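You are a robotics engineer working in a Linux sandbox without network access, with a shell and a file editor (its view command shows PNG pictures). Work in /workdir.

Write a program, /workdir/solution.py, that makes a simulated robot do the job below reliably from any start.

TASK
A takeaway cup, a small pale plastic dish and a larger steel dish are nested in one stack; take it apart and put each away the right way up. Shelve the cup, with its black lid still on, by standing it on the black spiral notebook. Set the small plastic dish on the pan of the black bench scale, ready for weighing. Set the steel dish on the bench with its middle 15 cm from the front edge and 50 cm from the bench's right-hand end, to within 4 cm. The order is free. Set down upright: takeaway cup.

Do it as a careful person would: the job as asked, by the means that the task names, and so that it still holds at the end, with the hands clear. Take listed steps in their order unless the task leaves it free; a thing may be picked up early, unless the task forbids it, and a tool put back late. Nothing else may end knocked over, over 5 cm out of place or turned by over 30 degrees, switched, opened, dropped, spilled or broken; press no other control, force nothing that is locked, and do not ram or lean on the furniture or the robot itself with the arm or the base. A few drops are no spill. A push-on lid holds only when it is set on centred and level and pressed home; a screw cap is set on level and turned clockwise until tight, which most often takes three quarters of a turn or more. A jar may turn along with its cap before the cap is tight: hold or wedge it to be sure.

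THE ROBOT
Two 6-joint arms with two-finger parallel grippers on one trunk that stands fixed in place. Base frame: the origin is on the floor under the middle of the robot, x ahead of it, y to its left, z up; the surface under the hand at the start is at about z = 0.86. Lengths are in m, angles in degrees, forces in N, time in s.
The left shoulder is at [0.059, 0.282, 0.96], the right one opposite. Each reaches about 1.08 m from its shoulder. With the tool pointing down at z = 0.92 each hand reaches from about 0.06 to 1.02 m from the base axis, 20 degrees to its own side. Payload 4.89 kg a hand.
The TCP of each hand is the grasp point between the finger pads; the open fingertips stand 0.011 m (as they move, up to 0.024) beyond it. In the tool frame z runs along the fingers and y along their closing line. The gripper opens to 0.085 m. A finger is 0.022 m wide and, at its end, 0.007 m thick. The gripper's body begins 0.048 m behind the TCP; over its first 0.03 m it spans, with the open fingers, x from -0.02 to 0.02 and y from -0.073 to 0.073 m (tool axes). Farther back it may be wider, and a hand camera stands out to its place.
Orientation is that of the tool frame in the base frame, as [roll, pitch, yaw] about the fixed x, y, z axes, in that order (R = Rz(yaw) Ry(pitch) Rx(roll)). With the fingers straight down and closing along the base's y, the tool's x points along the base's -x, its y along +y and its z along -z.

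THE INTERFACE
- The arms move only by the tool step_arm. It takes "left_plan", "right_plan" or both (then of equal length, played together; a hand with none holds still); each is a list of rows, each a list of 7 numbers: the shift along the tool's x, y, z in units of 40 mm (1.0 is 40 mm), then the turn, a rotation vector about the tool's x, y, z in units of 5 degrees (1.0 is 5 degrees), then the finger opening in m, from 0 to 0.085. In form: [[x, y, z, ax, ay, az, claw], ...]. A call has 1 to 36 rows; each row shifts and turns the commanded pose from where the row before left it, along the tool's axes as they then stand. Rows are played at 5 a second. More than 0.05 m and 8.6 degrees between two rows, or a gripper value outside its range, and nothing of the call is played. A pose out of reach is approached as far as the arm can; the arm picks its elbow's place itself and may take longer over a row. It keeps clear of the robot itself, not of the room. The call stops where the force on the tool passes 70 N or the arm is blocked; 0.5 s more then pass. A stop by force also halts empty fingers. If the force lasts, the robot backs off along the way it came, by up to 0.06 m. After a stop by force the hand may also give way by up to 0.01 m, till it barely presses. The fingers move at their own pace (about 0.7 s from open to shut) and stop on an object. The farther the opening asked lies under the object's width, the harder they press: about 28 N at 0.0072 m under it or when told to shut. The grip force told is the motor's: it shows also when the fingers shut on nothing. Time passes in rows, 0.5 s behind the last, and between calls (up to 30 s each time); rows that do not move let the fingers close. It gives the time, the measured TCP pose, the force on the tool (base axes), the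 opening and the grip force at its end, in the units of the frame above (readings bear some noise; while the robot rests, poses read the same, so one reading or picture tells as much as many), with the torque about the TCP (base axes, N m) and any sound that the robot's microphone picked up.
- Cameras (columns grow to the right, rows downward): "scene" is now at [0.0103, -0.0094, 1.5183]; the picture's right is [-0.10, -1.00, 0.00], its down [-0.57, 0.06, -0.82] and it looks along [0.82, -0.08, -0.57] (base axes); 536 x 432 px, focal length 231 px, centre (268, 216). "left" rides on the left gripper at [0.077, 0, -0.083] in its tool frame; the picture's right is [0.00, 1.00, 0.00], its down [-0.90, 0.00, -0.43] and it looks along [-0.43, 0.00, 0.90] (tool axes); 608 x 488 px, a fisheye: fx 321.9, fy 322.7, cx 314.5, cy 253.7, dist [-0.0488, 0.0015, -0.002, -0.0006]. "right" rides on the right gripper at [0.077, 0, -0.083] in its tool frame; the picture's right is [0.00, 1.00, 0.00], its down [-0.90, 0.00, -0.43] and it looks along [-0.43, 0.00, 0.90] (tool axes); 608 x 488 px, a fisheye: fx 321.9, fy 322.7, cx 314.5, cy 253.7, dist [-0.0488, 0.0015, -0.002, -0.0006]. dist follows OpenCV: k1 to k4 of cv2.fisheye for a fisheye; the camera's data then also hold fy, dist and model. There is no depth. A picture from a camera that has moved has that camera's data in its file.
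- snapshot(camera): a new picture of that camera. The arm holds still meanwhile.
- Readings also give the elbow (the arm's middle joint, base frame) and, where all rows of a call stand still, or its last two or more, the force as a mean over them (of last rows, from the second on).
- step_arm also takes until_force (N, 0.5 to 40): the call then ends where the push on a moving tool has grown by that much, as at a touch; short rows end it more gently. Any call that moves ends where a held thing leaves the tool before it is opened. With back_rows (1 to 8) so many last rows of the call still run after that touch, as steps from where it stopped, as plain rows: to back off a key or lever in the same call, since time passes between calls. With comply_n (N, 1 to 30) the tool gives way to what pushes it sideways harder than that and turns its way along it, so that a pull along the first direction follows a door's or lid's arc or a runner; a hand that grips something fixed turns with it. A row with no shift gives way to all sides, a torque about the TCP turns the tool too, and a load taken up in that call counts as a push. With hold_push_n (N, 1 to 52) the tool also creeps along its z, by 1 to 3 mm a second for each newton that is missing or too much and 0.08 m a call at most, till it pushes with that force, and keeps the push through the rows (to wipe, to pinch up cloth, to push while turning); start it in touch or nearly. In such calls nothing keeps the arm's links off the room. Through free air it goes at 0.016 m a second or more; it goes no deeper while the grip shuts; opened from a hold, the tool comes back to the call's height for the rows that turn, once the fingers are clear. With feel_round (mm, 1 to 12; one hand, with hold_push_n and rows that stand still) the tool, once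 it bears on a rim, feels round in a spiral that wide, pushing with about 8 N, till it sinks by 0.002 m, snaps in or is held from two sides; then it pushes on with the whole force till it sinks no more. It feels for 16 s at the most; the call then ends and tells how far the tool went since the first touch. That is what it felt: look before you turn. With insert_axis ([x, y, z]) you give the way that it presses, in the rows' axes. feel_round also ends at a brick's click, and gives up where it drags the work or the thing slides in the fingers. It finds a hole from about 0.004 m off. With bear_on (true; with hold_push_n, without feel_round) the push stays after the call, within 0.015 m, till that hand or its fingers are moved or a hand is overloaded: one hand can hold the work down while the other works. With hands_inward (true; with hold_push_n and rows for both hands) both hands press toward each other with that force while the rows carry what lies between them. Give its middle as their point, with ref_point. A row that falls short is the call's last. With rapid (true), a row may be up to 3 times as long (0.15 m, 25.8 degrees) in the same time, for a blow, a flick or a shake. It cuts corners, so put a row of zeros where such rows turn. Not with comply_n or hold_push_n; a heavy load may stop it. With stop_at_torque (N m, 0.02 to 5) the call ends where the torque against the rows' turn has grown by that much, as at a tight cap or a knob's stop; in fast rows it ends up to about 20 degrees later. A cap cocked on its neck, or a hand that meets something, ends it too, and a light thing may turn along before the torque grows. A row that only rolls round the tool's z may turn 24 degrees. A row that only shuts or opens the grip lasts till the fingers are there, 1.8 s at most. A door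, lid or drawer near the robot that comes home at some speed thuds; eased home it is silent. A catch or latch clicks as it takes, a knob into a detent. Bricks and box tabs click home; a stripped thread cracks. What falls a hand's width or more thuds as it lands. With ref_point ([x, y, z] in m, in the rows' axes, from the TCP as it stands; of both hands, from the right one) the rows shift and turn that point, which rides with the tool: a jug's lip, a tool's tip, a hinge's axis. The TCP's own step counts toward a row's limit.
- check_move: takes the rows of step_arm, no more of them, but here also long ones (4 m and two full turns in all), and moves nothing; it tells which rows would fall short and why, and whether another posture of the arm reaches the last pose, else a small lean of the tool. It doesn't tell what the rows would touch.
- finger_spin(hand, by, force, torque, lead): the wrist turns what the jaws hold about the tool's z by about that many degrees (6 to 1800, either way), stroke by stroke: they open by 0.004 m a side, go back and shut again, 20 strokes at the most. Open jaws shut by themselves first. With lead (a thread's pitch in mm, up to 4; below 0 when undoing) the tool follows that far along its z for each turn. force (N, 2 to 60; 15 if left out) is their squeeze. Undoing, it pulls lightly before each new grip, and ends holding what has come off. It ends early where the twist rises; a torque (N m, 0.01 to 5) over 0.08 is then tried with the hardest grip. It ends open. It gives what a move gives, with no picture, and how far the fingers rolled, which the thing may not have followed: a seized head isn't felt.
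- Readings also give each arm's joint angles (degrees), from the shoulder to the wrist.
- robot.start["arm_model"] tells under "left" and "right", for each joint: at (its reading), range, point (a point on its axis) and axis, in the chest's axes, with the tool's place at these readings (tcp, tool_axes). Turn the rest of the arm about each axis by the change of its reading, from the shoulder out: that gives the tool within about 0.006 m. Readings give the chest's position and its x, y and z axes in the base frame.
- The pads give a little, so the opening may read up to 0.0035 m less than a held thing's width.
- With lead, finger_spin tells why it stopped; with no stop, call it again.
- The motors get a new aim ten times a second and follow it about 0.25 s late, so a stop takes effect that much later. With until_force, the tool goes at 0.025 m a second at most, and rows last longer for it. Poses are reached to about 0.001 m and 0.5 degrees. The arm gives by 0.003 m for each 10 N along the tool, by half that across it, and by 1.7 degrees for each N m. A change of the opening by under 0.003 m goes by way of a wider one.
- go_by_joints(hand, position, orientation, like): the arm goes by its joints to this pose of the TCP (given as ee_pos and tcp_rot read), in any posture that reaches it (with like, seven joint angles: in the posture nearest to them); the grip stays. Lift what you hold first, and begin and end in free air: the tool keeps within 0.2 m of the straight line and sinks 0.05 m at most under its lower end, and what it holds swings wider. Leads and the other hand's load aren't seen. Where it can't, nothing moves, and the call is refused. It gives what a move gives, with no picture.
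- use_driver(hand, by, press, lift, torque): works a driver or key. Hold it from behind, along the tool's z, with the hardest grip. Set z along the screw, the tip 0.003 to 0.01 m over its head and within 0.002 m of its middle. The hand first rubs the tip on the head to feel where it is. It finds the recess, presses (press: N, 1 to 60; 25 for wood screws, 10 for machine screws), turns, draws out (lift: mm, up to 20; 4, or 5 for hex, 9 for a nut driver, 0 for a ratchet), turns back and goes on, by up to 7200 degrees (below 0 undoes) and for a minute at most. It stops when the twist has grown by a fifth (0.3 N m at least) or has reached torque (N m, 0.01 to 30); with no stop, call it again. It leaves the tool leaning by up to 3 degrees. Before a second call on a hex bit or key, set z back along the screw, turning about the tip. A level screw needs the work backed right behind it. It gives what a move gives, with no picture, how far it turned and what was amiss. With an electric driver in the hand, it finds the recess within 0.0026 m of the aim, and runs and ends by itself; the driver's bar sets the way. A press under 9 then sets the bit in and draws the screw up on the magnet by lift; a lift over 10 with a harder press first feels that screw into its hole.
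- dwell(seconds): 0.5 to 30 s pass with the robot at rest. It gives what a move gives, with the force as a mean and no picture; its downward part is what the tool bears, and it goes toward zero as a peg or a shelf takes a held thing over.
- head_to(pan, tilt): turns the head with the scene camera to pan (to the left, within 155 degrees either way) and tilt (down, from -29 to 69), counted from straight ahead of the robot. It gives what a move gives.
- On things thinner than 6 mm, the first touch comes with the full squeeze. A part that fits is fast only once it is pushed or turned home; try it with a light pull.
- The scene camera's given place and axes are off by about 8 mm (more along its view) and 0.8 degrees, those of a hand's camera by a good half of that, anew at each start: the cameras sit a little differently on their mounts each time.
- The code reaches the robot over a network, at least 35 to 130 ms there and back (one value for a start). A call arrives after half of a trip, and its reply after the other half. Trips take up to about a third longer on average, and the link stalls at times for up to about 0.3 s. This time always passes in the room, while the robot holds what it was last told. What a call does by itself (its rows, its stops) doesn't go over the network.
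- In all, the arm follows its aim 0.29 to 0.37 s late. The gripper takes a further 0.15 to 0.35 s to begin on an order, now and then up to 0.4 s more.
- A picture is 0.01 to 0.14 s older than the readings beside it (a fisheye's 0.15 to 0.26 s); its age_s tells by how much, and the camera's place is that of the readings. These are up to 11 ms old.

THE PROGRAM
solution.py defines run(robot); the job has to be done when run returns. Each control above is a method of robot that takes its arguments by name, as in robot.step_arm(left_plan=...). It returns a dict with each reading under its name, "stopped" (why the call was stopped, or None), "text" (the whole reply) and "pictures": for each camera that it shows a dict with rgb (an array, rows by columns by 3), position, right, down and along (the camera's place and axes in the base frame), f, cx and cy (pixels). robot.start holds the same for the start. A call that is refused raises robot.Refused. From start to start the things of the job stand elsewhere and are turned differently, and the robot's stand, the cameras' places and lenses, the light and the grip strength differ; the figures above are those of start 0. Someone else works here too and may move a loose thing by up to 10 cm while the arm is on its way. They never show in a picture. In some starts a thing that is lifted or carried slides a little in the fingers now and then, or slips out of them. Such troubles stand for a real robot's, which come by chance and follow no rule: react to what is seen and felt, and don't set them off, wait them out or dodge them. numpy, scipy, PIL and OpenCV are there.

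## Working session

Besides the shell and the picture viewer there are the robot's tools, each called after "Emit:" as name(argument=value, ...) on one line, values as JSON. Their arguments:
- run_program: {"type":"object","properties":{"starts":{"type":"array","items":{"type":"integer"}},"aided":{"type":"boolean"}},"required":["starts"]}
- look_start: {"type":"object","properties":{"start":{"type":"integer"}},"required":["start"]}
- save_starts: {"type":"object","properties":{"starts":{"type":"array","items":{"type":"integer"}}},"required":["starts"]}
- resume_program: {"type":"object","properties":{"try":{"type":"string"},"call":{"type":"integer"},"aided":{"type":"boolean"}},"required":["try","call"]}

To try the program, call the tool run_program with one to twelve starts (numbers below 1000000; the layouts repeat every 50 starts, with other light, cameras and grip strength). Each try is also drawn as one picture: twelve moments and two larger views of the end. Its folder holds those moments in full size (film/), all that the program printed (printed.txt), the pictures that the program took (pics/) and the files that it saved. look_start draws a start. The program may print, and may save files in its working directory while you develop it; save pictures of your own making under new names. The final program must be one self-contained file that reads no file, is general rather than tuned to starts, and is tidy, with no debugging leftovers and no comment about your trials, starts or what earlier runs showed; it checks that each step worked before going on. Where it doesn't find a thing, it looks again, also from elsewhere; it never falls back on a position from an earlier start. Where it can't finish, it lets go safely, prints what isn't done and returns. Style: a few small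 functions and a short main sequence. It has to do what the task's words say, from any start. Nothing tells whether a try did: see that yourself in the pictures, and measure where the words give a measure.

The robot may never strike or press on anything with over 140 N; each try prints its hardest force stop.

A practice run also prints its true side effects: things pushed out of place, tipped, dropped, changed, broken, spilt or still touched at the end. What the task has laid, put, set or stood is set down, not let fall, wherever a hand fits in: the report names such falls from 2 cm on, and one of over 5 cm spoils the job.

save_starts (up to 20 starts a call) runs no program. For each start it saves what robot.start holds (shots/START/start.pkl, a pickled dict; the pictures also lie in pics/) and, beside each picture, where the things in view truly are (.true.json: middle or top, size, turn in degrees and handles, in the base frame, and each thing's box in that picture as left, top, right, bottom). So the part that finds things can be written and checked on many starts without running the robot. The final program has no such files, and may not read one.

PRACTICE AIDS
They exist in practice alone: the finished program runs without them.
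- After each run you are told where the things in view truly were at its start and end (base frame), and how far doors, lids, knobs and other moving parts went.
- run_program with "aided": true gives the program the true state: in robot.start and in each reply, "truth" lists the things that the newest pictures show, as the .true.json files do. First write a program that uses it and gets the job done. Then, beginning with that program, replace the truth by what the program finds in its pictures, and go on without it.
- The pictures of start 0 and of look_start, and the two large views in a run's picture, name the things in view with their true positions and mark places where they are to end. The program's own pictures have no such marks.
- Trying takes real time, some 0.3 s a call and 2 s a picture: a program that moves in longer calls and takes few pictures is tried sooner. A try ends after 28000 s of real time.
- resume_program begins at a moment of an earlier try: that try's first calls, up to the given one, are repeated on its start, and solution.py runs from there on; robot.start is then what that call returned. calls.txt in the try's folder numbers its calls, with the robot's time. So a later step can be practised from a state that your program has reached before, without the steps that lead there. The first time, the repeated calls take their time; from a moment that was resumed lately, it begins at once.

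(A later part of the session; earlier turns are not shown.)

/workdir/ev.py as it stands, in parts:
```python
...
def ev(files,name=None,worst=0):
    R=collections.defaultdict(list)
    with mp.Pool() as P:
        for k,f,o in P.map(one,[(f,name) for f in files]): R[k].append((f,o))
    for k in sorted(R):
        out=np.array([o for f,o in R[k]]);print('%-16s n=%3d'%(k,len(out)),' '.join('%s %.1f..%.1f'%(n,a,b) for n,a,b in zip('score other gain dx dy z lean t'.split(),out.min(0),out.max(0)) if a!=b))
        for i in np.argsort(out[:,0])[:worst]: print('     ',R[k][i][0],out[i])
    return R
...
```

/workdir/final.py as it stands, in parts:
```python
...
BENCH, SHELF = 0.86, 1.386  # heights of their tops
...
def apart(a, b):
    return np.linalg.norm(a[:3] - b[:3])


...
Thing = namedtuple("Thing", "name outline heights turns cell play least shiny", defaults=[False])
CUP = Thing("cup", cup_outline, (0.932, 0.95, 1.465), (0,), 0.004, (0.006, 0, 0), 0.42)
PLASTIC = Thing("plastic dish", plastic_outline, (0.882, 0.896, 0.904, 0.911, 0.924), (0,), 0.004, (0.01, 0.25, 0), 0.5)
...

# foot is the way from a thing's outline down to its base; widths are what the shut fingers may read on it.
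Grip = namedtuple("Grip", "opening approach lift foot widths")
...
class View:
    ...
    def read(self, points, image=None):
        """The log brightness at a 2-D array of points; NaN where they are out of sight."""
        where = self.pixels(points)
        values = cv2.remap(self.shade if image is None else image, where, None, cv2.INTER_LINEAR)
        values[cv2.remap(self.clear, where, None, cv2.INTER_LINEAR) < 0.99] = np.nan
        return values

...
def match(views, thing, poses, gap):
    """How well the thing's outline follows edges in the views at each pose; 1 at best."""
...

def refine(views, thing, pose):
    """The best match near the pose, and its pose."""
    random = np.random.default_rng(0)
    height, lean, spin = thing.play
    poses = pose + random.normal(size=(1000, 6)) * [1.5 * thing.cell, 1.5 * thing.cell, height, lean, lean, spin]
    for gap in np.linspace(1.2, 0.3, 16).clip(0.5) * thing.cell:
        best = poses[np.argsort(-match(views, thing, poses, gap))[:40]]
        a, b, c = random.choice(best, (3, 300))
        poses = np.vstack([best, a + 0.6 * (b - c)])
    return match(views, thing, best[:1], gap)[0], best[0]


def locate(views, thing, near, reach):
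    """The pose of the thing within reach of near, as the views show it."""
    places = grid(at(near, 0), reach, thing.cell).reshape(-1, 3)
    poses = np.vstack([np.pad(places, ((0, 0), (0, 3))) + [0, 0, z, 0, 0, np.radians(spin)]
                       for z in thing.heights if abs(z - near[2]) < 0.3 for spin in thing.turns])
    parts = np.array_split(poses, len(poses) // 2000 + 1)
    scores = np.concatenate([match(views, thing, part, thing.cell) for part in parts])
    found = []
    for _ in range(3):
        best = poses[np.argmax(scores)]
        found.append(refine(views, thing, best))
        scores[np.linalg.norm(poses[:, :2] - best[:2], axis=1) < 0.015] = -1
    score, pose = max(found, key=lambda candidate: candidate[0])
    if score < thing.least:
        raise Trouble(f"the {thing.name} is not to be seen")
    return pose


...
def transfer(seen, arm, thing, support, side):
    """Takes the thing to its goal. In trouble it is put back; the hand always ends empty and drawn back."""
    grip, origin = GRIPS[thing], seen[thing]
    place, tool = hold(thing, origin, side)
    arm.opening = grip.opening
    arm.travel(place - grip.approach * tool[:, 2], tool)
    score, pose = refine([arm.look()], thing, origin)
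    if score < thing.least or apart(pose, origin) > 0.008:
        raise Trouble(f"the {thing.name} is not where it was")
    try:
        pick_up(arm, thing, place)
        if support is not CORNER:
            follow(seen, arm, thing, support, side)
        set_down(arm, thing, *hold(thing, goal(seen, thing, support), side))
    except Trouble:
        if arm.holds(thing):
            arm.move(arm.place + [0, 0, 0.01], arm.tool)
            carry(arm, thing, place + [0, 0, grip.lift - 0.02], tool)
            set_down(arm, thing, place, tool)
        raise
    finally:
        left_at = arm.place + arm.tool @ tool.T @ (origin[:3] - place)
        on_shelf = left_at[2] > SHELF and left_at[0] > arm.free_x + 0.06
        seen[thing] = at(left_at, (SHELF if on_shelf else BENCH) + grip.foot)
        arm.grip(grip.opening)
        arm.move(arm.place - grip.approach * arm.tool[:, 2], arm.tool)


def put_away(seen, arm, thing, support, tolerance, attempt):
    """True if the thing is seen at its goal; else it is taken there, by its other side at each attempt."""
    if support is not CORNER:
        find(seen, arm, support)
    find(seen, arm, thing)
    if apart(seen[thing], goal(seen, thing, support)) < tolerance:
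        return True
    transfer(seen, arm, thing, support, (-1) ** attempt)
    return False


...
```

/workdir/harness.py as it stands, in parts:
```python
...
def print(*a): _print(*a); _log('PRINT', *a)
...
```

```bash
cd /workdir && python - <<'E'
s=open('final.py').read()
a=s.index('def refine');b=s.index('def locate')
s=s[:a]+'''def refine(views, thing, pose):
    """The best match within the thing's play round the pose, and its pose; by differential evolution."""
    random = np.random.default_rng(0)
    height, lean, spin = thing.play
    play = np.array([2.4 * thing.cell, 2.4 * thing.cell, height, lean, lean, spin])
    poses = pose + random.normal(0, 0.4, (1000, 6)) * play
    for _ in range(14):
        scores = match(views, thing, poses, thing.cell / 2)
        best = poses[np.argsort(-scores)[:40]]
        a, b, c = random.choice(best, (3, 300))
        poses = np.vstack([best, a + 0.6 * (b - c)]).clip(pose - play, pose + play)
    return scores.max(), best[0]


'''+s[b:]
a=s.index('CUP = Thing');b=s.index('# foot is')
s=s[:a]+'''CUP = Thing("cup", cup_outline, (0.932, 0.95, 1.465), (0,), 0.004, (0.012, 0, 0), 0.38)
PLASTIC = Thing("plastic dish", plastic_outline, (0.882, 0.896, 0.911, 0.924), (0,), 0.004, (0.02, 0.6, 0), 0.47)
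STEEL = Thing("steel dish", steel_outline, (0.902,), (0,), 0.003, (0.004, 0.1, 0), 0.42, shiny=True)
NOTEBOOK = Thing("notebook", notebook_outline, (1.399,), range(0, 180, 8), 0.008, (0, 0, 0.12), 0.45)
SCALE = Thing("scale", scale_outline, (0.889,), range(-30, 31, 10), 0.006, (0, 0, 0.14), 0.57)
CORNER = Thing("bench corner", corner_outline, (BENCH,), (0,), 0.007, (0, 0, 0.05), 0.65)

'''+s[b:]
s=s.replace('apart(pose, origin) > 0.008','apart(pose, origin) > 0.01')
s=s.replace('(-1) ** attempt','-1 if attempt % 3 == 2 else 1').replace('by its other side at each attempt','by its other side at every third attempt')
open('final.py','w').write(s)
E
cat > t6.py <<'E'
from ev import *
G=lambda *P:[f for p in P for f in sorted(glob.glob(p))]
print('absent');ev(G('runs/009_*/loc_025_notebook.pkl','runs/009_*/loc_06?_plastic.pkl'),'cup');ev(G('runs/009_*/loc_*_steel.pkl'),'plastic dish')
ev(G('runs/009_*/loc_05?_scale.pkl'),'plastic dish');ev(G('runs/009_*/loc_05?_scale.pkl'),'steel dish')
print('present');ev(G('runs/008_*/loc_*_cup.pkl','runs/00[89]_*/loc_*_plastic.pkl','runs/008_*/loc_*_steel.pkl','runs/008_*/loc_*_notebook.pkl'),worst=3)
E
time python t6.py 2>&1 | tail -60
```

```text
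absent
cup2             n=  8 score 22.0..27.7 other 17.6..25.1 gain 54.6..60.8 dx 93.7..103.9 dy -29.5..-26.8 z 922.8..938.8 t 1.6..2.0
cup2s            n=  8 score 22.7..32.9 other 19.7..29.6 gain 19.2..32.8 dx -106.7..23.3 dy -16.6..239.2 z 1456.5..1466.4 t 1.3..1.4
plastic dish2    n= 24 score 25.5..41.5 other 24.0..36.0 gain 7.6..26.4 dx 5.3..31.8 dy -24.8..-6.5 z 894.6..923.2 lean 9.4..33.2 t 1.0..1.3
plastic dish2    n=  7 score 25.1..30.4 other 22.7..26.1 gain 24.8..30.0 dx -15.7..127.7 dy -157.6..199.9 z 866.6..879.8 lean 1.7..19.2 t 1.1..1.3
steel dish2      n=  7 score 29.3..34.3 other 24.7..27.1 gain 25.7..32.1 dx 137.9..141.4 dy -151.9..-140.7 z 898.0..901.8 lean 6.5..7.8 t 0.7..0.9
present
cup1             n= 10 score 77.2..82.0 other 39.2..47.9 gain 0.4..4.3 dx -0.5..-0.2 dy 0.6..2.4 z 947.5..949.9 t 0.3..0.4
      runs/008_start18/loc_032_cup.pkl [ 77.2  39.2   1.7  -0.3   1.1 949.5   0.    0.3]
      runs/008_start21/loc_032_cup.pkl [ 77.6  41.    4.3  -0.5   2.4 947.5   0.    0.4]
      runs/008_start22/loc_032_cup.pkl [ 78.3  47.9   0.9  -0.2   0.7 949.9   0.    0.3]
cup2             n= 10 score 58.2..65.9 other 26.5..28.8 gain -1.6..1.1 dx -0.5..0.2 dy -0.6..1.4 z 949.2..952.3 t 1.0..1.3
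      runs/008_start18/loc_030_cup.pkl [ 58.2  28.8   0.4   0.2  -0.6 951.7   0.    1. ]
      runs/008_start24/loc_030_cup.pkl [ 59.6  28.2  -1.2  -0.1  -0.2 951.7   0.    1.2]
      runs/008_start22/loc_030_cup.pkl [ 59.9  27.8  -0.5  -0.4   1.4 950.3   0.    1.1]
cup2s            n= 20 score 60.5..71.2 other 18.6..50.7 gain 1.4..5.8 dx 1.3..4.5 dy 0.3..1.9 z 1467.9..1470.1 t 0.8..1.1
      runs/008_start22/loc_050_cup.pkl [  60.5   28.3    4.     2.2    1.8 1469.3    0.     1. ]
      runs/008_start22/loc_110_cup.pkl [  61.4   26.6    3.8    2.3    1.3 1469.6    0.     0.9]
      runs/008_start24/loc_050_cup.pkl [  62.4   22.8    1.4    1.9    0.8 1468.5    0.     1.1]
cup5             n= 10 score 47.6..58.3 other 14.0..30.9 gain 0.0..1.2 dx -0.1..0.2 dy -0.3..0.0 z 950.5..952.2 t 7.4..8.0
      runs/008_start22/loc_020_cup.pkl [ 47.6  14.5   1.2  -0.    0.  950.9   0.    7.5]
      runs/008_start25/loc_020_cup.pkl [ 49.   18.6   0.4   0.2  -0.1 952.2   0.    7.9]
      runs/008_start23/loc_020_cup.pkl [ 49.3  19.3   0.    0.   -0.2 951.8   0.    7.5]
notebook1        n= 10 score 79.1..99.9 other 0.0..73.7 gain -1.1..6.1 dx -3.8..0.5 dy -2.5..1.1 t 0.2..0.2
      runs/008_start18/loc_038_notebook.pkl [  79.1   62.8    3.1    0.2   -0.1 1399.     0.     0.2]
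      runs/008_start11/loc_038_notebook.pkl [  97.3   68.1    2.1   -3.8    1.1 1399.     0.     0.2]
      runs/008_start13/loc_038_notebook.pkl [  97.9    0.    -1.1   -0.9    0.2 1399.     0.     0.2]
notebook2        n= 30 score 70.7..99.7 other 0.0..65.2 gain -6.8..26.6 dx -1.7..4.6 dy -1.1..5.4 t 0.7..1.2
      runs/008_start13/loc_106_notebook.pkl [  70.7   47.1    1.8   -0.6   -0.6 1399.     0.     0.8]
      runs/008_start11/loc_046_notebook.pkl [  72.1    0.     4.7   -1.7    3.6 1399.     0.     0.8]
      runs/008_start18/loc_206_notebook.pkl [  72.8    0.    -3.2   -0.1    0.1 1399.     0.     0.8]
plastic dish1    n= 13 score 89.7..98.0 other 52.7..73.4 gain -0.2..23.8 dx -3.5..0.9 dy -6.4..0.8 z 894.8..922.1 lean 0.3..3.3 t 0.1..0.2
      runs/008_start18/loc_156_plastic.pkl [ 89.7  65.   21.4  -3.5  -6.4 921.4   1.7   0.1]
      runs/008_start18/loc_082_plastic.pkl [ 90.5  52.7  23.8  -2.6  -6.4 921.    2.3   0.2]
      runs/008_start18/loc_170_plastic.pkl [ 93.6  56.7   4.7  -1.2   0.7 922.1   3.3   0.1]
plastic dish2    n=105 score 51.8..98.5 other 15.5..47.5 gain -1.2..76.3 dx -174.6..1.6 dy -249.5..119.0 z 880.1..925.3 lean 0.1..32.3 t 0.5..1.2
      runs/009_start33/loc_135_plastic.pkl [ 51.8  26.2   1.8   0.4  -2.7 887.9  15.5   0.7]
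      runs/009_start28/loc_117_plastic.pkl [ 56.5  24.9  10.1  -1.8  -0.3 893.9  25.1   0.9]
      runs/009_start28/loc_121_plastic.pkl [ 57.4  25.5   5.7  -3.3   0.1 894.9  21.7   0.9]
steel dish1      n= 14 score 5.6..71.8 other 0.0..51.4 gain -3.2..5.3 dx -1.1..0.9 dy -6.2..2.4 z 898.0..906.0 lean 0.2..5.8 t 0.1..0.2
      runs/008_start23/loc_100_steel.pkl [  5.6   4.3  -0.4  -0.2  -0.8 906.    5.8   0.2]
      runs/008_start25/loc_088_steel.pkl [ 62.9  45.8  -2.2   0.1   0.9 899.    1.2   0.2]
      runs/008_start24/loc_088_steel.pkl [ 62.9   0.   -1.3   0.2   2.4 901.4   1.2   0.2]
steel dish2      n= 34 score 66.6..82.7 gain -1.9..1.5 dx -1.1..0.8 dy -1.4..0.5 z 901.1..904.0 lean 0.1..2.6 t 0.3..0.6
      runs/008_start24/loc_098_steel.pkl [ 66.6   0.   -1.9  -0.1  -0.1 902.6   2.1   0.4]
      runs/008_start23/loc_104_steel.pkl [ 70.5   0.   -0.3  -1.1   0.4 903.6   0.6   0.6]
      runs/008_start23/loc_098_steel.pkl [ 70.9   0.   -1.5  -0.1  -0.1 903.7   1.2   0.6]
real	2m48.930s
user	5m7.653s
sys	0m11.637s
```

```bash
cd /workdir && sed -i 's/(0.012, 0, 0), 0.38)/(0.012, 0, 0), 0.39)/; s/(0.004, 0.1, 0), 0.42, shiny/(0.004, 0.1, 0), 0.45, shiny/; s/(0, 0, 0.12), 0.45)/(0, 0, 0.12), 0.5)/' final.py && cat final.py harness.py > solution.py && grep -n "= Thing" final.py
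```

```text
112:CUP = Thing("cup", cup_outline, (0.932, 0.95, 1.465), (0,), 0.004, (0.012, 0, 0), 0.39)
113:PLASTIC = Thing("plastic dish", plastic_outline, (0.882, 0.896, 0.911, 0.924), (0,), 0.004, (0.02, 0.6, 0), 0.47)
114:STEEL = Thing("steel dish", steel_outline, (0.902,), (0,), 0.003, (0.004, 0.1, 0), 0.45, shiny=True)
115:NOTEBOOK = Thing("notebook", notebook_outline, (1.399,), range(0, 180, 8), 0.008, (0, 0, 0.12), 0.5)
116:SCALE = Thing("scale", scale_outline, (0.889,), range(-30, 31, 10), 0.006, (0, 0, 0.14), 0.57)
117:CORNER = Thing("bench corner", corner_outline, (BENCH,), (0,), 0.007, (0, 0, 0.05), 0.65)
```

Emit:
run_program(starts=[51,52,53,54,55,56,57,58,59,60,62,64])

```text
start 51: the program ran to its end; ended at 283 s after 126 calls; force stops 0; side effects: none; picture: runs/010_start51/film.png
truly, at the start (base frame, m): takeaway cup middle [0.4, -0.17, 0.915], turned -90.0 degrees; notebook middle [0.81, -0.36, 1.392], turned -28.0 degrees; mint dish middle [0.4, -0.17, 0.885], turned -90.0 degrees; scale pan top [0.755, 0.09, 0.889], turned -90.0 degrees; steel parts dish middle [0.4, -0.17, 0.881], turned -90.0 degrees; lab bench top top [0.4, 0.3, 0.86], turned -90.0 degrees; lid middle [0.402, -0.17, 0.955], turned -90.0 degrees; tester spring contact middle [0.555, 0.295, 0.894], slid to -0.0 (shut 0.0, open 0.005); cell test button middle [0.58, 0.258, 0.891], slid to -0.0 (shut 0.0, open 0.002); cell tester middle [0.58, 0.28, 0.88], turned -90.0 degrees; sponge middle [0.56, -0.22, 0.876]; 220 ohm resistor strip middle [0.83, 0.199, 1.399], turned -90.0 degrees; bottom left small parts cabinet drawer middle [0.835, 0.296, 1.415], slid to 0.0 (shut 0.0, open 0.125); rechargeable aa cell middle [0.565, 0.185, 0.867],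 turned -18.0 degrees; bottom second small parts cabinet drawer middle [0.835, 0.199, 1.415], slid to 0.0 (shut 0.0, open 0.125); 680 ohm resistor strip middle [0.55, 0.38, 0.861], turned -73.0 degrees
truly, at the end (base frame, m): takeaway cup middle [0.818, -0.363, 1.436], turned 177.0 degrees; notebook middle [0.81, -0.36, 1.392], turned -28.0 degrees; mint dish middle [0.756, 0.09, 0.9], turned -90.0 degrees; scale pan top [0.755, 0.09, 0.889], turned -90.0 degrees; steel parts dish middle [0.403, 0.037, 0.881], turned -90.0 degrees; lab bench top top [0.4, 0.3, 0.86], turned -90.0 degrees; 680 ohm resistor strip middle [0.55, 0.38, 0.861], turned -73.0 degrees; tester spring contact middle [0.555, 0.295, 0.894], slid to -0.0 (shut 0.0, open 0.005); pliers middle [0.563, 0.528, 0.868], turned -80.0 degrees; cell tester middle [0.58, 0.28, 0.88], turned -90.0 degrees; cell test button middle [0.58, 0.258, 0.891], slid to -0.0 (shut 0.0, open 0.002); insulating tape middle [0.63, 0.39, 0.869], turned -90.0 degrees; rechargeable aa cell middle [0.565, 0.185, 0.867], turned -18.0 degrees; rechargeable aa cell middle [0.55, 0.15, 0.867], turned 8.0 degrees; fume fan switch middle [0.716, 0.42, 0.882], turned to -12.0 degrees (shut -12.0, open 12.0); charger spring contact middle [0.715, 0.28, 0.896], slid to -0.0 (shut 0.0, open 0.005)
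truly, parts that move: tester spring contact slides from 0 (shut) to 5 (open) mm: -0 at the start, -0 to -0 on the way, -0 at the end; cell test button slides from 0 (shut) to 2 (open) mm: -0 at the start, -0 to -0 on the way, -0 at the end; bottom left small parts cabinet drawer slides from 0 (shut) to 125 (open) mm: 0 at the start, 0 to 0 on the way, 0 at the end; bottom second small parts cabinet drawer slides from 0 (shut) to 125 (open) mm: 0 at the start, 0 to 0 on the way, 0 at the end; scale power button slides from 0 (shut) to 2 (open) mm: -0 at the start, -0 to -0 on the way, -0 at the end; scale tare button slides from 0 (shut) to 2 (open) mm: -0 at the start, -0 to -0 on the way, -0 at the end; fume fan switch turns from -12 (shut) to 12 (open) degrees: -12 at the start, -12 to -12 on the way, -12 at the end; charger spring contact slides from 0 (shut) to 5 (open) mm: -0 at the start, -0 to -0 on the way, -0 at the end

start 52: the program ran to its end; ended at 327 s after 159 calls; force stops 0; side effects: none; picture: runs/010_start52/film.png
truly, at the start (base frame, m): takeaway cup middle [0.4, -0.12, 0.915], turned -90.0 degrees; notebook middle [0.778, -0.143, 1.392], turned 84.0 degrees; mint dish middle [0.4, -0.12, 0.885], turned -90.0 degrees; scale pan top [0.755, 0.14, 0.889], turned -90.0 degrees; steel parts dish middle [0.4, -0.12, 0.881], turned -90.0 degrees; lab bench top top [0.4, 0.35, 0.86], turned -90.0 degrees; lid middle [0.402, -0.12, 0.955], turned -90.0 degrees; tester spring contact middle [0.555, 0.345, 0.894], slid to -0.0 (shut 0.0, open 0.005); cell test button middle [0.58, 0.308, 0.891], slid to -0.0 (shut 0.0, open 0.002); cell tester middle [0.58, 0.33, 0.88], turned -90.0 degrees; rechargeable aa cell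 middle [0.565, 0.235, 0.867], turned -18.0 degrees; bottom second small parts cabinet drawer middle [0.835, 0.249, 1.415], slid to 0.0 (shut 0.0, open 0.125); rechargeable aa cell middle [0.55, 0.2, 0.867], turned 8.0 degrees; sponge middle [0.56, -0.17, 0.876]; bottom left small parts cabinet drawer middle [0.835, 0.346, 1.415], slid to 0.0 (shut 0.0, open 0.125); rechargeable aa cell middle [0.545, 0.145, 0.867], turned 40.0 degrees
truly, at the end (base frame, m): takeaway cup middle [0.776, -0.142, 1.436], turned -162.0 degrees; notebook middle [0.778, -0.143, 1.392], turned 84.0 degrees; mint dish middle [0.756, 0.141, 0.9], turned -90.0 degrees; scale pan top [0.755, 0.14, 0.889], turned -90.0 degrees; steel parts dish middle [0.403, 0.085, 0.881], turned -89.0 degrees; lab bench top top [0.4, 0.35, 0.86], turned -90.0 degrees; tester spring contact middle [0.555, 0.345, 0.894], slid to -0.0 (shut 0.0, open 0.005); 680 ohm resistor strip middle [0.55, 0.43, 0.861], turned -73.0 degrees; cell test button middle [0.58, 0.308, 0.891], slid to -0.0 (shut 0.0, open 0.002); cell tester middle [0.58, 0.33, 0.88], turned -90.0 degrees; insulating tape middle [0.63, 0.44, 0.869], turned -90.0 degrees; rechargeable aa cell middle [0.565, 0.235, 0.867], turned -18.0 degrees; pliers middle [0.563, 0.578, 0.868], turned -80.0 degrees; rechargeable aa cell middle [0.55, 0.2, 0.867], turned 8.0 degrees; rechargeable aa cell middle [0.545, 0.145, 0.867], turned 40.0 degrees; charger spring contact middle [0.715, 0.33, 0.896], slid to -0.0 (shut 0.0, open 0.005)
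truly, parts that move: tester spring contact slides from 0 (shut) to 5 (open) mm: -0 at the start, -0 to -0 on the way, -0 at the end; cell test button slides from 0 (shut) to 2 (open) mm: -0 at the start, -0 to -0 on the way, -0 at the end; bottom second small parts cabinet drawer slides from 0 (shut) to 125 (open) mm: 0 at the start, 0 to 0 on the way, 0 at the end; bottom left small parts cabinet drawer slides from 0 (shut) to 125 (open) mm: 0 at the start, 0 to 0 on the way, 0 at the end; scale power button slides from 0 (shut) to 2 (open) mm: -0 at the start, -0 to -0 on the way, -0 at the end; scale tare button slides from 0 (shut) to 2 (open) mm: -0 at the start, -0 to -0 on the way, -0 at the end; fume fan switch turns from -12 (shut) to 12 (open) degrees: -12 at the start, -12 to -12 on the way, -12 at the end; third right small parts cabinet drawer slides from 0 (shut) to 125 (open) mm: 0 at the start, 0 to 0 on the way, 0 at the end
stopped in row 13 (left hand): the held thing left the tool; the commanded pose is now the measured one
stopped in row 2 (left hand): the held thing left the tool; the commanded pose is now the measured one

start 53: the program ran to its end; ended at 279 s after 126 calls; force stops 0; side effects: none; picture: runs/010_start53/film.png
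truly, at the start (base frame, m): takeaway cup middle [0.45, -0.17, 0.915], turned -90.0 degrees; notebook middle [0.856, -0.275, 1.392], turned 53.0 degrees; mint dish middle [0.45, -0.17, 0.885], turned -90.0 degrees; scale pan top [0.805, 0.09, 0.889], turned -90.0 degrees; steel parts dish middle [0.45, -0.17, 0.881], turned -90.0 degrees; lab bench top top [0.45, 0.3, 0.86], turned -90.0 degrees; lid middle [0.452, -0.17, 0.955], turned -90.0 degrees; tester spring contact middle [0.605, 0.295, 0.894], slid to -0.0 (shut 0.0, open 0.005); cell test button middle [0.63, 0.258, 0.891], slid to -0.0 (shut 0.0, open 0.002); sponge middle [0.61, -0.22, 0.876]; cell tester middle [0.63, 0.28, 0.88], turned -90.0 degrees; rechargeable aa cell middle [0.615, 0.185, 0.867], turned -18.0 degrees; 680 ohm resistor strip middle [0.6, 0.38, 0.861], turned -73.0 degrees; rechargeable aa cell middle [0.6, 0.15, 0.867], turned 8.0 degrees; insulating tape middle [0.68, 0.39, 0.869], turned -90.0 degrees; rechargeable aa cell middle [0.595, 0.095, 0.867], turned 40.0 degrees
truly, at the end (base frame, m): takeaway cup middle [0.857, -0.272, 1.436], turned -177.0 degrees; notebook middle [0.856, -0.275, 1.392], turned 53.0 degrees; mint dish middle [0.806, 0.091, 0.9], turned -90.0 degrees; scale pan top [0.805, 0.09, 0.889], turned -90.0 degrees; steel parts dish middle [0.454, 0.036, 0.881], turned -90.0 degrees; lab bench top top [0.45, 0.3, 0.86], turned -90.0 degrees; 680 ohm resistor strip middle [0.6, 0.38, 0.861], turned -73.0 degrees; tester spring contact middle [0.605, 0.295, 0.894], slid to -0.0 (shut 0.0, open 0.005); pliers middle [0.613, 0.528, 0.868], turned -80.0 degrees; cell tester middle [0.63, 0.28, 0.88], turned -90.0 degrees; cell test button middle [0.63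, 0.258, 0.891], slid to -0.0 (shut 0.0, open 0.002); insulating tape middle [0.68, 0.39, 0.869], turned -90.0 degrees; rechargeable aa cell middle [0.615, 0.185, 0.867], turned -18.0 degrees; rechargeable aa cell middle [0.6, 0.15, 0.867], turned 8.0 degrees; fume fan switch middle [0.766, 0.42, 0.882], turned to -12.0 degrees (shut -12.0, open 12.0); solder reel middle [0.725, 0.578, 0.875], turned -43.0 degrees
truly, parts that move: tester spring contact slides from 0 (shut) to 5 (open) mm: -0 at the start, -0 to -0 on the way, -0 at the end; cell test button slides from 0 (shut) to 2 (open) mm: -0 at the start, -0 to -0 on the way, -0 at the end; scale power button slides from 0 (shut) to 2 (open) mm: -0 at the start, -0 to -0 on the way, -0 at the end; fume fan switch turns from -12 (shut) to 12 (open) degrees: -12 at the start, -12 to -12 on the way, -12 at the end; third right small parts cabinet drawer slides from 0 (shut) to 125 (open) mm: 0 at the start, 0 to 0 on the way, 0 at the end; bottom right small parts cabinet drawer slides from 0 (shut) to 125 (open) mm: 0 at the start, 0 to 0 on the way, 0 at the end; second right small parts cabinet drawer slides from 0 (shut) to 125 (open) mm: 0 at the start, 0 to 0 on the way, 0 at the end; scale tare button slides from 0 (shut) to 2 (open) mm: -0 at the start, -0 to -0 on the way, -0 at the end

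start 54: the program ran to its end; ended at 283 s after 126 calls; force stops 0; side effects: none; picture: runs/010_start54/film.png
truly, at the start (base frame, m): takeaway cup middle [0.45, -0.12, 0.915], turned -90.0 degrees; notebook middle [0.869, -0.152, 1.392], turned -72.0 degrees; mint dish middle [0.45, -0.12, 0.885], turned -90.0 degrees; scale pan top [0.805, 0.14, 0.889], turned -90.0 degrees; steel parts dish middle [0.45, -0.12, 0.881], turned -90.0 degrees; lab bench top top [0.45, 0.35, 0.86], turned -90.0 degrees; lid middle [0.452, -0.12, 0.955], turned -90.0 degrees; tester spring contact middle [0.605, 0.345, 0.894], slid to -0.0 (shut 0.0, open 0.005); cell test button middle [0.63, 0.308, 0.891], slid to -0.0 (shut 0.0, open 0.002); cell tester middle [0.63, 0.33, 0.88], turned -90.0 degrees; rechargeable aa cell middle [0.615, 0.235, 0.867], turned -18.0 degrees; rechargeable aa cell middle [0.6, 0.2, 0.867], turned 8.0 degrees; sponge middle [0.61, -0.17, 0.876]; rechargeable aa cell middle [0.595, 0.145, 0.867], turned 40.0 degrees; rechargeable aa cell middle [0.65, 0.16, 0.867], turned -65.0 degrees; 680 ohm resistor strip middle [0.6, 0.43, 0.861], turned -73.0 degrees
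truly, at the end (base frame, m): takeaway cup middle [0.871, -0.149, 1.436], turned -170.0 degrees; notebook middle [0.869, -0.152, 1.392], turned -72.0 degrees; mint dish middle [0.804, 0.141, 0.9], turned -92.0 degrees; scale pan top [0.805, 0.14, 0.889], turned -90.0 degrees; steel parts dish middle [0.451, 0.085, 0.881], turned -89.0 degrees; lab bench top top [0.45, 0.35, 0.86], turned -90.0 degrees; tester spring contact middle [0.605, 0.345, 0.894], slid to -0.0 (shut 0.0, open 0.005); 680 ohm resistor strip middle [0.6, 0.43, 0.861], turned -73.0 degrees; cell test button middle [0.63, 0.308, 0.891], slid to -0.0 (shut 0.0, open 0.002); cell tester middle [0.63, 0.33, 0.88], turned -90.0 degrees; rechargeable aa cell middle [0.615, 0.235, 0.867], turned -18.0 degrees; insulating tape middle [0.68, 0.44, 0.869], turned -90.0 degrees; pliers middle [0.613, 0.578, 0.868], turned -80.0 degrees; rechargeable aa cell middle [0.6, 0.2, 0.867], turned 8.0 degrees; rechargeable aa cell middle [0.595, 0.145, 0.867], turned 40.0 degrees; rechargeable aa cell middle [0.65, 0.16, 0.867], turned -65.0 degrees
truly, parts that move: tester spring contact slides from 0 (shut) to 5 (open) mm: -0 at the start, -0 to -0 on the way, -0 at the end; cell test button slides from 0 (shut) to 2 (open) mm: -0 at the start, -0 to -0 on the way, -0 at the end; scale power button slides from 0 (shut) to 2 (open) mm: -0 at the start, -0 to -0 on the way, -0 at the end; fume fan switch turns from -12 (shut) to 12 (open) degrees: -12 at the start, -12 to -12 on the way, -12 at the end; third right small parts cabinet drawer slides from 0 (shut) to 125 (open) mm: 0 at the start, 0 to 0 on the way, 0 at the end; bottom right small parts cabinet drawer slides from 0 (shut) to 125 (open) mm: 0 at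 the start, 0 to 0 on the way, 0 at the end; second right small parts cabinet drawer slides from 0 (shut) to 125 (open) mm: 0 at the start, 0 to 0 on the way, 0 at the end; top right small parts cabinet drawer slides from 0 (shut) to 125 (open) mm: 0 at the start, 0 to 0 on the way, 0 at the end

start 55: the program ran to its end; ended at 323 s after 155 calls; force stops 0; side effects: none; picture: runs/010_start55/film.png
truly, at the start (base frame, m): takeaway cup middle [0.5, -0.02, 0.915], turned -90.0 degrees; notebook middle [0.854, -0.23, 1.392], turned -78.0 degrees; mint dish middle [0.5, -0.02, 0.885], turned -90.0 degrees; scale pan top [0.855, 0.24, 0.889], turned -90.0 degrees; steel parts dish middle [0.5, -0.02, 0.881], turned -90.0 degrees; lab bench top top [0.5, 0.45, 0.86], turned -90.0 degrees; lid middle [0.502, -0.02, 0.955], turned -90.0 degrees; rechargeable aa cell middle [0.645, 0.245, 0.867], turned 40.0 degrees; rechargeable aa cell middle [0.65, 0.3, 0.867], turned 8.0 degrees; rechargeable aa cell middle [0.665, 0.335, 0.867], turned -18.0 degrees; cell test button middle [0.68, 0.408, 0.891], slid to -0.0 (shut 0.0, open 0.002); tester spring contact middle [0.655, 0.445, 0.894], slid to -0.0 (shut 0.0, open 0.005); rechargeable aa cell middle [0.7, 0.26, 0.867], turned -65.0 degrees; cross screwdriver middle [0.65, 0.1, 0.875], turned -85.0 degrees; cell tester middle [0.68, 0.43, 0.88], turned -90.0 degrees; scale power button middle [0.777, 0.27, 0.888], slid to -0.0 (shut 0.0, open 0.002)
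truly, at the end (base frame, m): takeaway cup middle [0.857, -0.233, 1.436], turned -172.0 degrees; notebook middle [0.854, -0.23, 1.392], turned -78.0 degrees; mint dish middle [0.854, 0.24, 0.9], turned -93.0 degrees; scale pan top [0.855, 0.24, 0.889], turned -90.0 degrees; steel parts dish middle [0.495, 0.186, 0.881], turned -90.0 degrees; lab bench top top [0.5, 0.45, 0.86], turned -90.0 degrees; tester spring contact middle [0.655, 0.445, 0.894], slid to -0.0 (shut 0.0, open 0.005); cell test button middle [0.68, 0.408, 0.891], slid to -0.0 (shut 0.0, open 0.002); rechargeable aa cell middle [0.65, 0.3, 0.867], turned 8.0 degrees; rechargeable aa cell middle [0.665, 0.335, 0.867], turned -18.0 degrees; cell tester middle [0.68, 0.43, 0.88], turned -90.0 degrees; 680 ohm resistor strip middle [0.65, 0.53, 0.861], turned -73.0 degrees; rechargeable aa cell middle [0.645, 0.245, 0.867], turned 40.0 degrees; rechargeable aa cell middle [0.7, 0.26, 0.867], turned -65.0 degrees; insulating tape middle [0.73, 0.54, 0.869], turned -90.0 degrees; cross screwdriver middle [0.65, 0.1, 0.875], turned -85.0 degrees
truly, parts that move: cell test button slides from 0 (shut) to 2 (open) mm: -0 at the start, -0 to -0 on the way, -0 at the end; tester spring contact slides from 0 (shut) to 5 (open) mm: -0 at the start, -0 to -0 on the way, -0 at the end; scale power button slides from 0 (shut) to 2 (open) mm: -0 at the start, -0 to -0 on the way, -0 at the end; scale tare button slides from 0 (shut) to 2 (open) mm: -0 at the start, -0 to -0 on the way, -0 at the end; charger spring contact slides from 0 (shut) to 5 (open) mm: -0 at the start, -0 to -0 on the way, -0 at the end
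stopped in row 1 (left hand): the held thing left the tool; the commanded pose is now the measured one
the fingers met something on their way to the plastic dish

start 56: the program ran to its end; ended at 269 s after 126 calls; force stops 0; side effects: none; picture: runs/010_start56/film.png
truly, at the start (base frame, m): takeaway cup middle [0.35, -0.12, 0.915], turned -90.0 degrees; notebook middle [0.72, -0.242, 1.392], turned 111.0 degrees; mint dish middle [0.35, -0.12, 0.885], turned -90.0 degrees; scale pan top [0.705, 0.14, 0.889], turned -90.0 degrees; steel parts dish middle [0.35, -0.12, 0.881], turned -90.0 degrees; lab bench top top [0.35, 0.35, 0.86], turned -90.0 degrees; 100 ohm resistor strip middle [0.77, 0.345, 1.399], turned -95.0 degrees; 220 ohm resistor strip middle [0.78, 0.249, 1.399], turned -90.0 degrees; bottom second small parts cabinet drawer middle [0.785, 0.249, 1.415], slid to 0.0 (shut 0.0, open 0.125); bottom left small parts cabinet drawer middle [0.785, 0.346, 1.415], slid to 0.0 (shut 0.0, open 0.125); cell test button middle [0.53, 0.308, 0.891], slid to -0.0 (shut 0.0, open 0.002); tester spring contact middle [0.505, 0.345, 0.894], slid to -0.0 (shut 0.0, open 0.005); 330 ohm resistor strip middle [0.79, 0.151, 1.399], turned -85.0 degrees; flux remover bottle trigger middle [0.81, -0.249, 1.04], turned to -0.0 degrees (shut 0.0, open 20.0); bottom third small parts cabinet drawer middle [0.785, 0.152, 1.415], slid to 0.0 (shut 0.0, open 0.125); lid middle [0.352, -0.12, 0.955], turned -90.0 degrees
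truly, at the end (base frame, m): takeaway cup middle [0.721, -0.242, 1.436], turned -172.0 degrees; notebook middle [0.72, -0.242, 1.392], turned 111.0 degrees; mint dish middle [0.704, 0.14, 0.9], turned -92.0 degrees; scale pan top [0.705, 0.14, 0.889], turned -90.0 degrees; steel parts dish middle [0.35, 0.086, 0.881], turned -91.0 degrees; lab bench top top [0.35, 0.35, 0.86], turned -90.0 degrees; tester spring contact middle [0.505, 0.345, 0.894], slid to -0.0 (shut 0.0, open 0.005); 680 ohm resistor strip middle [0.5, 0.43, 0.861], turned -73.0 degrees; cell test button middle [0.53, 0.308, 0.891], slid to -0.0 (shut 0.0, open 0.002); cell tester middle [0.53, 0.33, 0.88], turned -90.0 degrees; insulating tape middle [0.58, 0.44, 0.869], turned -90.0 degrees; rechargeable aa cell middle [0.515, 0.235, 0.867], turned -18.0 degrees; pliers middle [0.513, 0.578, 0.868], turned -80.0 degrees; rechargeable aa cell middle [0.5, 0.2, 0.867], turned 8.0 degrees; charger spring contact middle [0.665, 0.33, 0.896], slid to -0.0 (shut 0.0, open 0.005); fume fan switch middle [0.666, 0.47, 0.882], turned to -12.0 degrees (shut -12.0, open 12.0)
truly, parts that move: bottom second small parts cabinet drawer slides from 0 (shut) to 125 (open) mm: 0 at the start, 0 to 0 on the way, 0 at the end; bottom left small parts cabinet drawer slides from 0 (shut) to 125 (open) mm: 0 at the start, 0 to 0 on the way, 0 at the end; cell test button slides from 0 (shut) to 2 (open) mm: -0 at the start, -0 to -0 on the way, -0 at the end; tester spring contact slides from 0 (shut) to 5 (open) mm: -0 at the start, -0 to -0 on the way, -0 at the end; flux remover bottle trigger turns from 0 (shut) to 20 (open) degrees: -0 at the start, -0 to -0 on the way, -0 at the end; bottom third small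 parts cabinet drawer slides from 0 (shut) to 125 (open) mm: 0 at the start, 0 to 0 on the way, 0 at the end; scale power button slides from 0 (shut) to 2 (open) mm: -0 at the start, -0 to -0 on the way, -0 at the end; scale tare button slides from 0 (shut) to 2 (open) mm: -0 at the start, -0 to -0 on the way, -0 at the end

start 57: the program ran to its end; ended at 276 s after 126 calls; force stops 0; side effects: none; picture: runs/010_start57/film.png
truly, at the start (base frame, m): takeaway cup middle [0.35, -0.07, 0.915], turned -90.0 degrees; notebook middle [0.721, -0.199, 1.392], turned -114.0 degrees; mint dish middle [0.35, -0.07, 0.885], turned -90.0 degrees; scale pan top [0.705, 0.19, 0.889], turned -90.0 degrees; steel parts dish middle [0.35, -0.07, 0.881], turned -90.0 degrees; lab bench top top [0.35, 0.4, 0.86], turned -90.0 degrees; bottom second small parts cabinet drawer middle [0.785, 0.299, 1.415], slid to 0.0 (shut 0.0, open 0.125); 330 ohm resistor strip middle [0.79, 0.201, 1.399], turned -85.0 degrees; bottom third small parts cabinet drawer middle [0.785, 0.202, 1.415], slid to 0.0 (shut 0.0, open 0.125); cell test button middle [0.53, 0.358, 0.891], slid to -0.0 (shut 0.0, open 0.002); tester spring contact middle [0.505, 0.395, 0.894], slid to -0.0 (shut 0.0, open 0.005); flux remover bottle trigger middle [0.81, -0.199, 1.04], turned to -0.0 degrees (shut 0.0, open 20.0); rechargeable aa cell middle [0.515, 0.285, 0.867], turned -18.0 degrees; rechargeable aa cell middle [0.5, 0.25, 0.867], turned 8.0 degrees; scale power button middle [0.627, 0.22, 0.888], slid to -0.0 (shut 0.0, open 0.002); cell tester middle [0.53, 0.38, 0.88], turned -90.0 degrees
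truly, at the end (base frame, m): takeaway cup middle [0.721, -0.2, 1.436], turned -171.0 degrees; notebook middle [0.721, -0.199, 1.392], turned -114.0 degrees; mint dish middle [0.704, 0.191, 0.9], turned -91.0 degrees; scale pan top [0.705, 0.19, 0.889], turned -90.0 degrees; steel parts dish middle [0.354, 0.138, 0.881], turned -91.0 degrees; lab bench top top [0.35, 0.4, 0.86], turned -90.0 degrees; tester spring contact middle [0.505, 0.395, 0.894], slid to -0.0 (shut 0.0, open 0.005); cell test button middle [0.53, 0.358, 0.891], slid to -0.0 (shut 0.0, open 0.002); cell tester middle [0.53, 0.38, 0.88], turned -90.0 degrees; 680 ohm resistor strip middle [0.5, 0.48, 0.861], turned -73.0 degrees; rechargeable aa cell middle [0.515, 0.285, 0.867], turned -18.0 degrees; rechargeable aa cell middle [0.5, 0.25, 0.867], turned 8.0 degrees; insulating tape middle [0.58, 0.49, 0.869], turned -90.0 degrees; rechargeable aa cell middle [0.495, 0.195, 0.867], turned 40.0 degrees; charger spring contact middle [0.665, 0.38, 0.896], slid to -0.0 (shut 0.0, open 0.005); rechargeable aa cell middle [0.55, 0.21, 0.867], turned -65.0 degrees
truly, parts that move: bottom second small parts cabinet drawer slides from 0 (shut) to 125 (open) mm: 0 at the start, 0 to 0 on the way, 0 at the end; bottom third small parts cabinet drawer slides from 0 (shut) to 125 (open) mm: 0 at the start, 0 to 0 on the way, 0 at the end; cell test button slides from 0 (shut) to 2 (open) mm: -0 at the start, -0 to -0 on the way, -0 at the end; tester spring contact slides from 0 (shut) to 5 (open) mm: -0 at the start, -0 to -0 on the way, -0 at the end; flux remover bottle trigger turns from 0 (shut) to 20 (open) degrees: -0 at the start, -0 to -0 on the way, -0 at the end; scale power button slides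 from 0 (shut) to 2 (open) mm: -0 at the start, -0 to -0 on the way, -0 at the end; scale tare button slides from 0 (shut) to 2 (open) mm: -0 at the start, -0 to -0 on the way, -0 at the end; charger spring contact slides from 0 (shut) to 5 (open) mm: -0 at the start, -0 to -0 on the way, -0 at the end

start 58: the program ran to its end; ended at 274 s after 126 calls; force stops 0; side effects: none; picture: runs/010_start58/film.png
truly, at the start (base frame, m): takeaway cup middle [0.35, -0.12, 0.915], turned -90.0 degrees; notebook middle [0.758, -0.32, 1.392], turned -76.0 degrees; mint dish middle [0.35, -0.12, 0.885], turned -90.0 degrees; scale pan top [0.705, 0.14, 0.889], turned -90.0 degrees; steel parts dish middle [0.35, -0.12, 0.881], turned -90.0 degrees; lab bench top top [0.35, 0.35, 0.86], turned -90.0 degrees; 100 ohm resistor strip middle [0.77, 0.345, 1.399], turned -95.0 degrees; 220 ohm resistor strip middle [0.78, 0.249, 1.399], turned -90.0 degrees; bottom second small parts cabinet drawer middle [0.785, 0.249, 1.415], slid to 0.0 (shut 0.0, open 0.125); bottom left small parts cabinet drawer middle [0.785, 0.346, 1.415], slid to 0.0 (shut 0.0, open 0.125); cell test button middle [0.53, 0.308, 0.891], slid to -0.0 (shut 0.0, open 0.002); 330 ohm resistor strip middle [0.79, 0.151, 1.399], turned -85.0 degrees; flux remover bottle trigger middle [0.81, -0.249, 1.04], turned to -0.0 degrees (shut 0.0, open 20.0); bottom third small parts cabinet drawer middle [0.785, 0.152, 1.415], slid to 0.0 (shut 0.0, open 0.125); lid middle [0.352, -0.12, 0.955], turned -90.0 degrees; cell tester middle [0.53, 0.33, 0.88], turned -90.0 degrees
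truly, at the end (base frame, m): takeaway cup middle [0.758, -0.322, 1.436], turned -177.0 degrees; notebook middle [0.758, -0.32, 1.392], turned -76.0 degrees; mint dish middle [0.705, 0.142, 0.9], turned -89.0 degrees; scale pan top [0.705, 0.14, 0.889], turned -90.0 degrees; steel parts dish middle [0.352, 0.086, 0.881], turned -90.0 degrees; lab bench top top [0.35, 0.35, 0.86], turned -90.0 degrees; tester spring contact middle [0.505, 0.345, 0.894], slid to -0.0 (shut 0.0, open 0.005); 680 ohm resistor strip middle [0.5, 0.43, 0.861], turned -73.0 degrees; cell test button middle [0.53, 0.308, 0.891], slid to -0.0 (shut 0.0, open 0.002); cell tester middle [0.53, 0.33, 0.88], turned -90.0 degrees; insulating tape middle [0.58, 0.44, 0.869], turned -90.0 degrees; rechargeable aa cell middle [0.515, 0.235, 0.867], turned -18.0 degrees; pliers middle [0.513, 0.578, 0.868], turned -80.0 degrees; rechargeable aa cell middle [0.5, 0.2, 0.867], turned 8.0 degrees; charger spring contact middle [0.665, 0.33, 0.896], slid to -0.0 (shut 0.0, open 0.005); fume fan switch middle [0.666, 0.47, 0.882], turned to -12.0 degrees (shut -12.0, open 12.0)
truly, parts that move: bottom second small parts cabinet drawer slides from 0 (shut) to 125 (open) mm: 0 at the start, 0 to 0 on the way, 0 at the end; bottom left small parts cabinet drawer slides from 0 (shut) to 125 (open) mm: 0 at the start, 0 to 0 on the way, 0 at the end; cell test button slides from 0 (shut) to 2 (open) mm: -0 at the start, -0 to -0 on the way, -0 at the end; flux remover bottle trigger turns from 0 (shut) to 20 (open) degrees: -0 at the start, -0 to -0 on the way, -0 at the end; bottom third small parts cabinet drawer slides from 0 (shut) to 125 (open) mm: 0 at the start, 0 to 0 on the way, 0 at the end; scale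 power button slides from 0 (shut) to 2 (open) mm: -0 at the start, -0 to -0 on the way, -0 at the end; scale tare button slides from 0 (shut) to 2 (open) mm: -0 at the start, -0 to -0 on the way, -0 at the end; tester spring contact slides from 0 (shut) to 5 (open) mm: -0 at the start, -0 to -0 on the way, -0 at the end

start 59: the program ran to its end; ended at 277 s after 126 calls; force stops 0; side effects: none; picture: runs/010_start59/film.png
truly, at the start (base frame, m): takeaway cup middle [0.4, -0.12, 0.915], turned -90.0 degrees; notebook middle [0.833, -0.154, 1.392], turned 158.0 degrees; mint dish middle [0.4, -0.12, 0.885], turned -90.0 degrees; scale pan top [0.755, 0.14, 0.889], turned -90.0 degrees; steel parts dish middle [0.4, -0.12, 0.881], turned -90.0 degrees; lab bench top top [0.4, 0.35, 0.86], turned -90.0 degrees; lid middle [0.402, -0.12, 0.955], turned -90.0 degrees; tester spring contact middle [0.555, 0.345, 0.894], slid to -0.0 (shut 0.0, open 0.005); cell test button middle [0.58, 0.308, 0.891], slid to -0.0 (shut 0.0, open 0.002); 100 ohm resistor strip middle [0.82, 0.345, 1.399], turned -95.0 degrees; 220 ohm resistor strip middle [0.83, 0.249, 1.399], turned -90.0 degrees; cell tester middle [0.58, 0.33, 0.88], turned -90.0 degrees; rechargeable aa cell middle [0.565, 0.235, 0.867], turned -18.0 degrees; bottom second small parts cabinet drawer middle [0.835, 0.249, 1.415], slid to 0.0 (shut 0.0, open 0.125); rechargeable aa cell middle [0.55, 0.2, 0.867], turned 8.0 degrees; sponge middle [0.56, -0.17, 0.876]
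truly, at the end (base frame, m): takeaway cup middle [0.832, -0.157, 1.436], turned -168.0 degrees; notebook middle [0.833, -0.154, 1.392], turned 158.0 degrees; mint dish middle [0.757, 0.139, 0.9], turned -88.0 degrees; scale pan top [0.755, 0.14, 0.889], turned -90.0 degrees; steel parts dish middle [0.402, 0.086, 0.881], turned -90.0 degrees; lab bench top top [0.4, 0.35, 0.86], turned -90.0 degrees; tester spring contact middle [0.555, 0.345, 0.894], slid to -0.0 (shut 0.0, open 0.005); 680 ohm resistor strip middle [0.55, 0.43, 0.861], turned -73.0 degrees; cell test button middle [0.58, 0.308, 0.891], slid to -0.0 (shut 0.0, open 0.002); cell tester middle [0.58, 0.33, 0.88], turned -90.0 degrees; insulating tape middle [0.63, 0.44, 0.869], turned -90.0 degrees; rechargeable aa cell middle [0.565, 0.235, 0.867], turned -18.0 degrees; pliers middle [0.563, 0.578, 0.868], turned -80.0 degrees; rechargeable aa cell middle [0.55, 0.2, 0.867], turned 8.0 degrees; rechargeable aa cell middle [0.545, 0.145, 0.867], turned 40.0 degrees; charger spring contact middle [0.715, 0.33, 0.896], slid to -0.0 (shut 0.0, open 0.005)
truly, parts that move: tester spring contact slides from 0 (shut) to 5 (open) mm: -0 at the start, -0 to -0 on the way, -0 at the end; cell test button slides from 0 (shut) to 2 (open) mm: -0 at the start, -0 to -0 on the way, -0 at the end; bottom second small parts cabinet drawer slides from 0 (shut) to 125 (open) mm: 0 at the start, 0 to 0 on the way, 0 at the end; scale power button slides from 0 (shut) to 2 (open) mm: -0 at the start, -0 to -0 on the way, -0 at the end; scale tare button slides from 0 (shut) to 2 (open) mm: -0 at the start, -0 to -0 on the way, -0 at the end; fume fan switch turns from -12 (shut) to 12 (open) degrees: -12 at the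 start, -12 to -12 on the way, -12 at the end; charger spring contact slides from 0 (shut) to 5 (open) mm: -0 at the start, -0 to -0 on the way, -0 at the end; third right small parts cabinet drawer slides from 0 (shut) to 125 (open) mm: 0 at the start, 0 to 0 on the way, 0 at the end

start 60: the program ran to its end; ended at 273 s after 126 calls; force stops 0; side effects: none; picture: runs/010_start60/film.png
truly, at the start (base frame, m): takeaway cup middle [0.4, -0.07, 0.915], turned -90.0 degrees; notebook middle [0.749, -0.23, 1.392], turned 1.0 degrees; mint dish middle [0.4, -0.07, 0.885], turned -90.0 degrees; scale pan top [0.755, 0.19, 0.889], turned -90.0 degrees; steel parts dish middle [0.4, -0.07, 0.881], turned -90.0 degrees; lab bench top top [0.4, 0.4, 0.86], turned -90.0 degrees; cell test button middle [0.58, 0.358, 0.891], slid to -0.0 (shut 0.0, open 0.002); tester spring contact middle [0.555, 0.395, 0.894], slid to -0.0 (shut 0.0, open 0.005); 220 ohm resistor strip middle [0.83, 0.299, 1.399], turned -90.0 degrees; lid middle [0.402, -0.07, 0.955], turned -90.0 degrees; rechargeable aa cell middle [0.55, 0.25, 0.867], turned 8.0 degrees; rechargeable aa cell middle [0.565, 0.285, 0.867], turned -18.0 degrees; bottom second small parts cabinet drawer middle [0.835, 0.299, 1.415], slid to 0.0 (shut 0.0, open 0.125); cell tester middle [0.58, 0.38, 0.88], turned -90.0 degrees; rechargeable aa cell middle [0.545, 0.195, 0.867], turned 40.0 degrees; rechargeable aa cell middle [0.6, 0.21, 0.867], turned -65.0 degrees
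truly, at the end (base frame, m): takeaway cup middle [0.756, -0.225, 1.436], turned -173.0 degrees; notebook middle [0.749, -0.23, 1.392], turned 1.0 degrees; mint dish middle [0.755, 0.19, 0.9], turned -95.0 degrees; scale pan top [0.755, 0.19, 0.889], turned -90.0 degrees; steel parts dish middle [0.403, 0.137, 0.881], turned -88.0 degrees; lab bench top top [0.4, 0.4, 0.86], turned -90.0 degrees; tester spring contact middle [0.555, 0.395, 0.894], slid to -0.0 (shut 0.0, open 0.005); cell test button middle [0.58, 0.358, 0.891], slid to -0.0 (shut 0.0, open 0.002); cell tester middle [0.58, 0.38, 0.88], turned -90.0 degrees; 680 ohm resistor strip middle [0.55, 0.48, 0.861], turned -73.0 degrees; rechargeable aa cell middle [0.565, 0.285, 0.867], turned -18.0 degrees; rechargeable aa cell middle [0.55, 0.25, 0.867], turned 8.0 degrees; insulating tape middle [0.63, 0.49, 0.869], turned -90.0 degrees; rechargeable aa cell middle [0.545, 0.195, 0.867], turned 40.0 degrees; rechargeable aa cell middle [0.6, 0.21, 0.867], turned -65.0 degrees; pliers middle [0.563, 0.628, 0.868], turned -80.0 degrees
truly, parts that move: cell test button slides from 0 (shut) to 2 (open) mm: -0 at the start, -0 to -0 on the way, -0 at the end; tester spring contact slides from 0 (shut) to 5 (open) mm: -0 at the start, -0 to -0 on the way, -0 at the end; bottom second small parts cabinet drawer slides from 0 (shut) to 125 (open) mm: 0 at the start, 0 to 0 on the way, 0 at the end; scale tare button slides from 0 (shut) to 2 (open) mm: -0 at the start, -0 to -0 on the way, -0 at the end; scale power button slides from 0 (shut) to 2 (open) mm: -0 at the start, -0 to -0 on the way, -0 at the end; charger spring contact slides from 0 (shut) to 5 (open) mm: -0 at the start, -0 to -0 on the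 way, -0 at the end

start 62: the program ran to its end; ended at 277 s after 126 calls; force stops 0; side effects: none; picture: runs/010_start62/film.png
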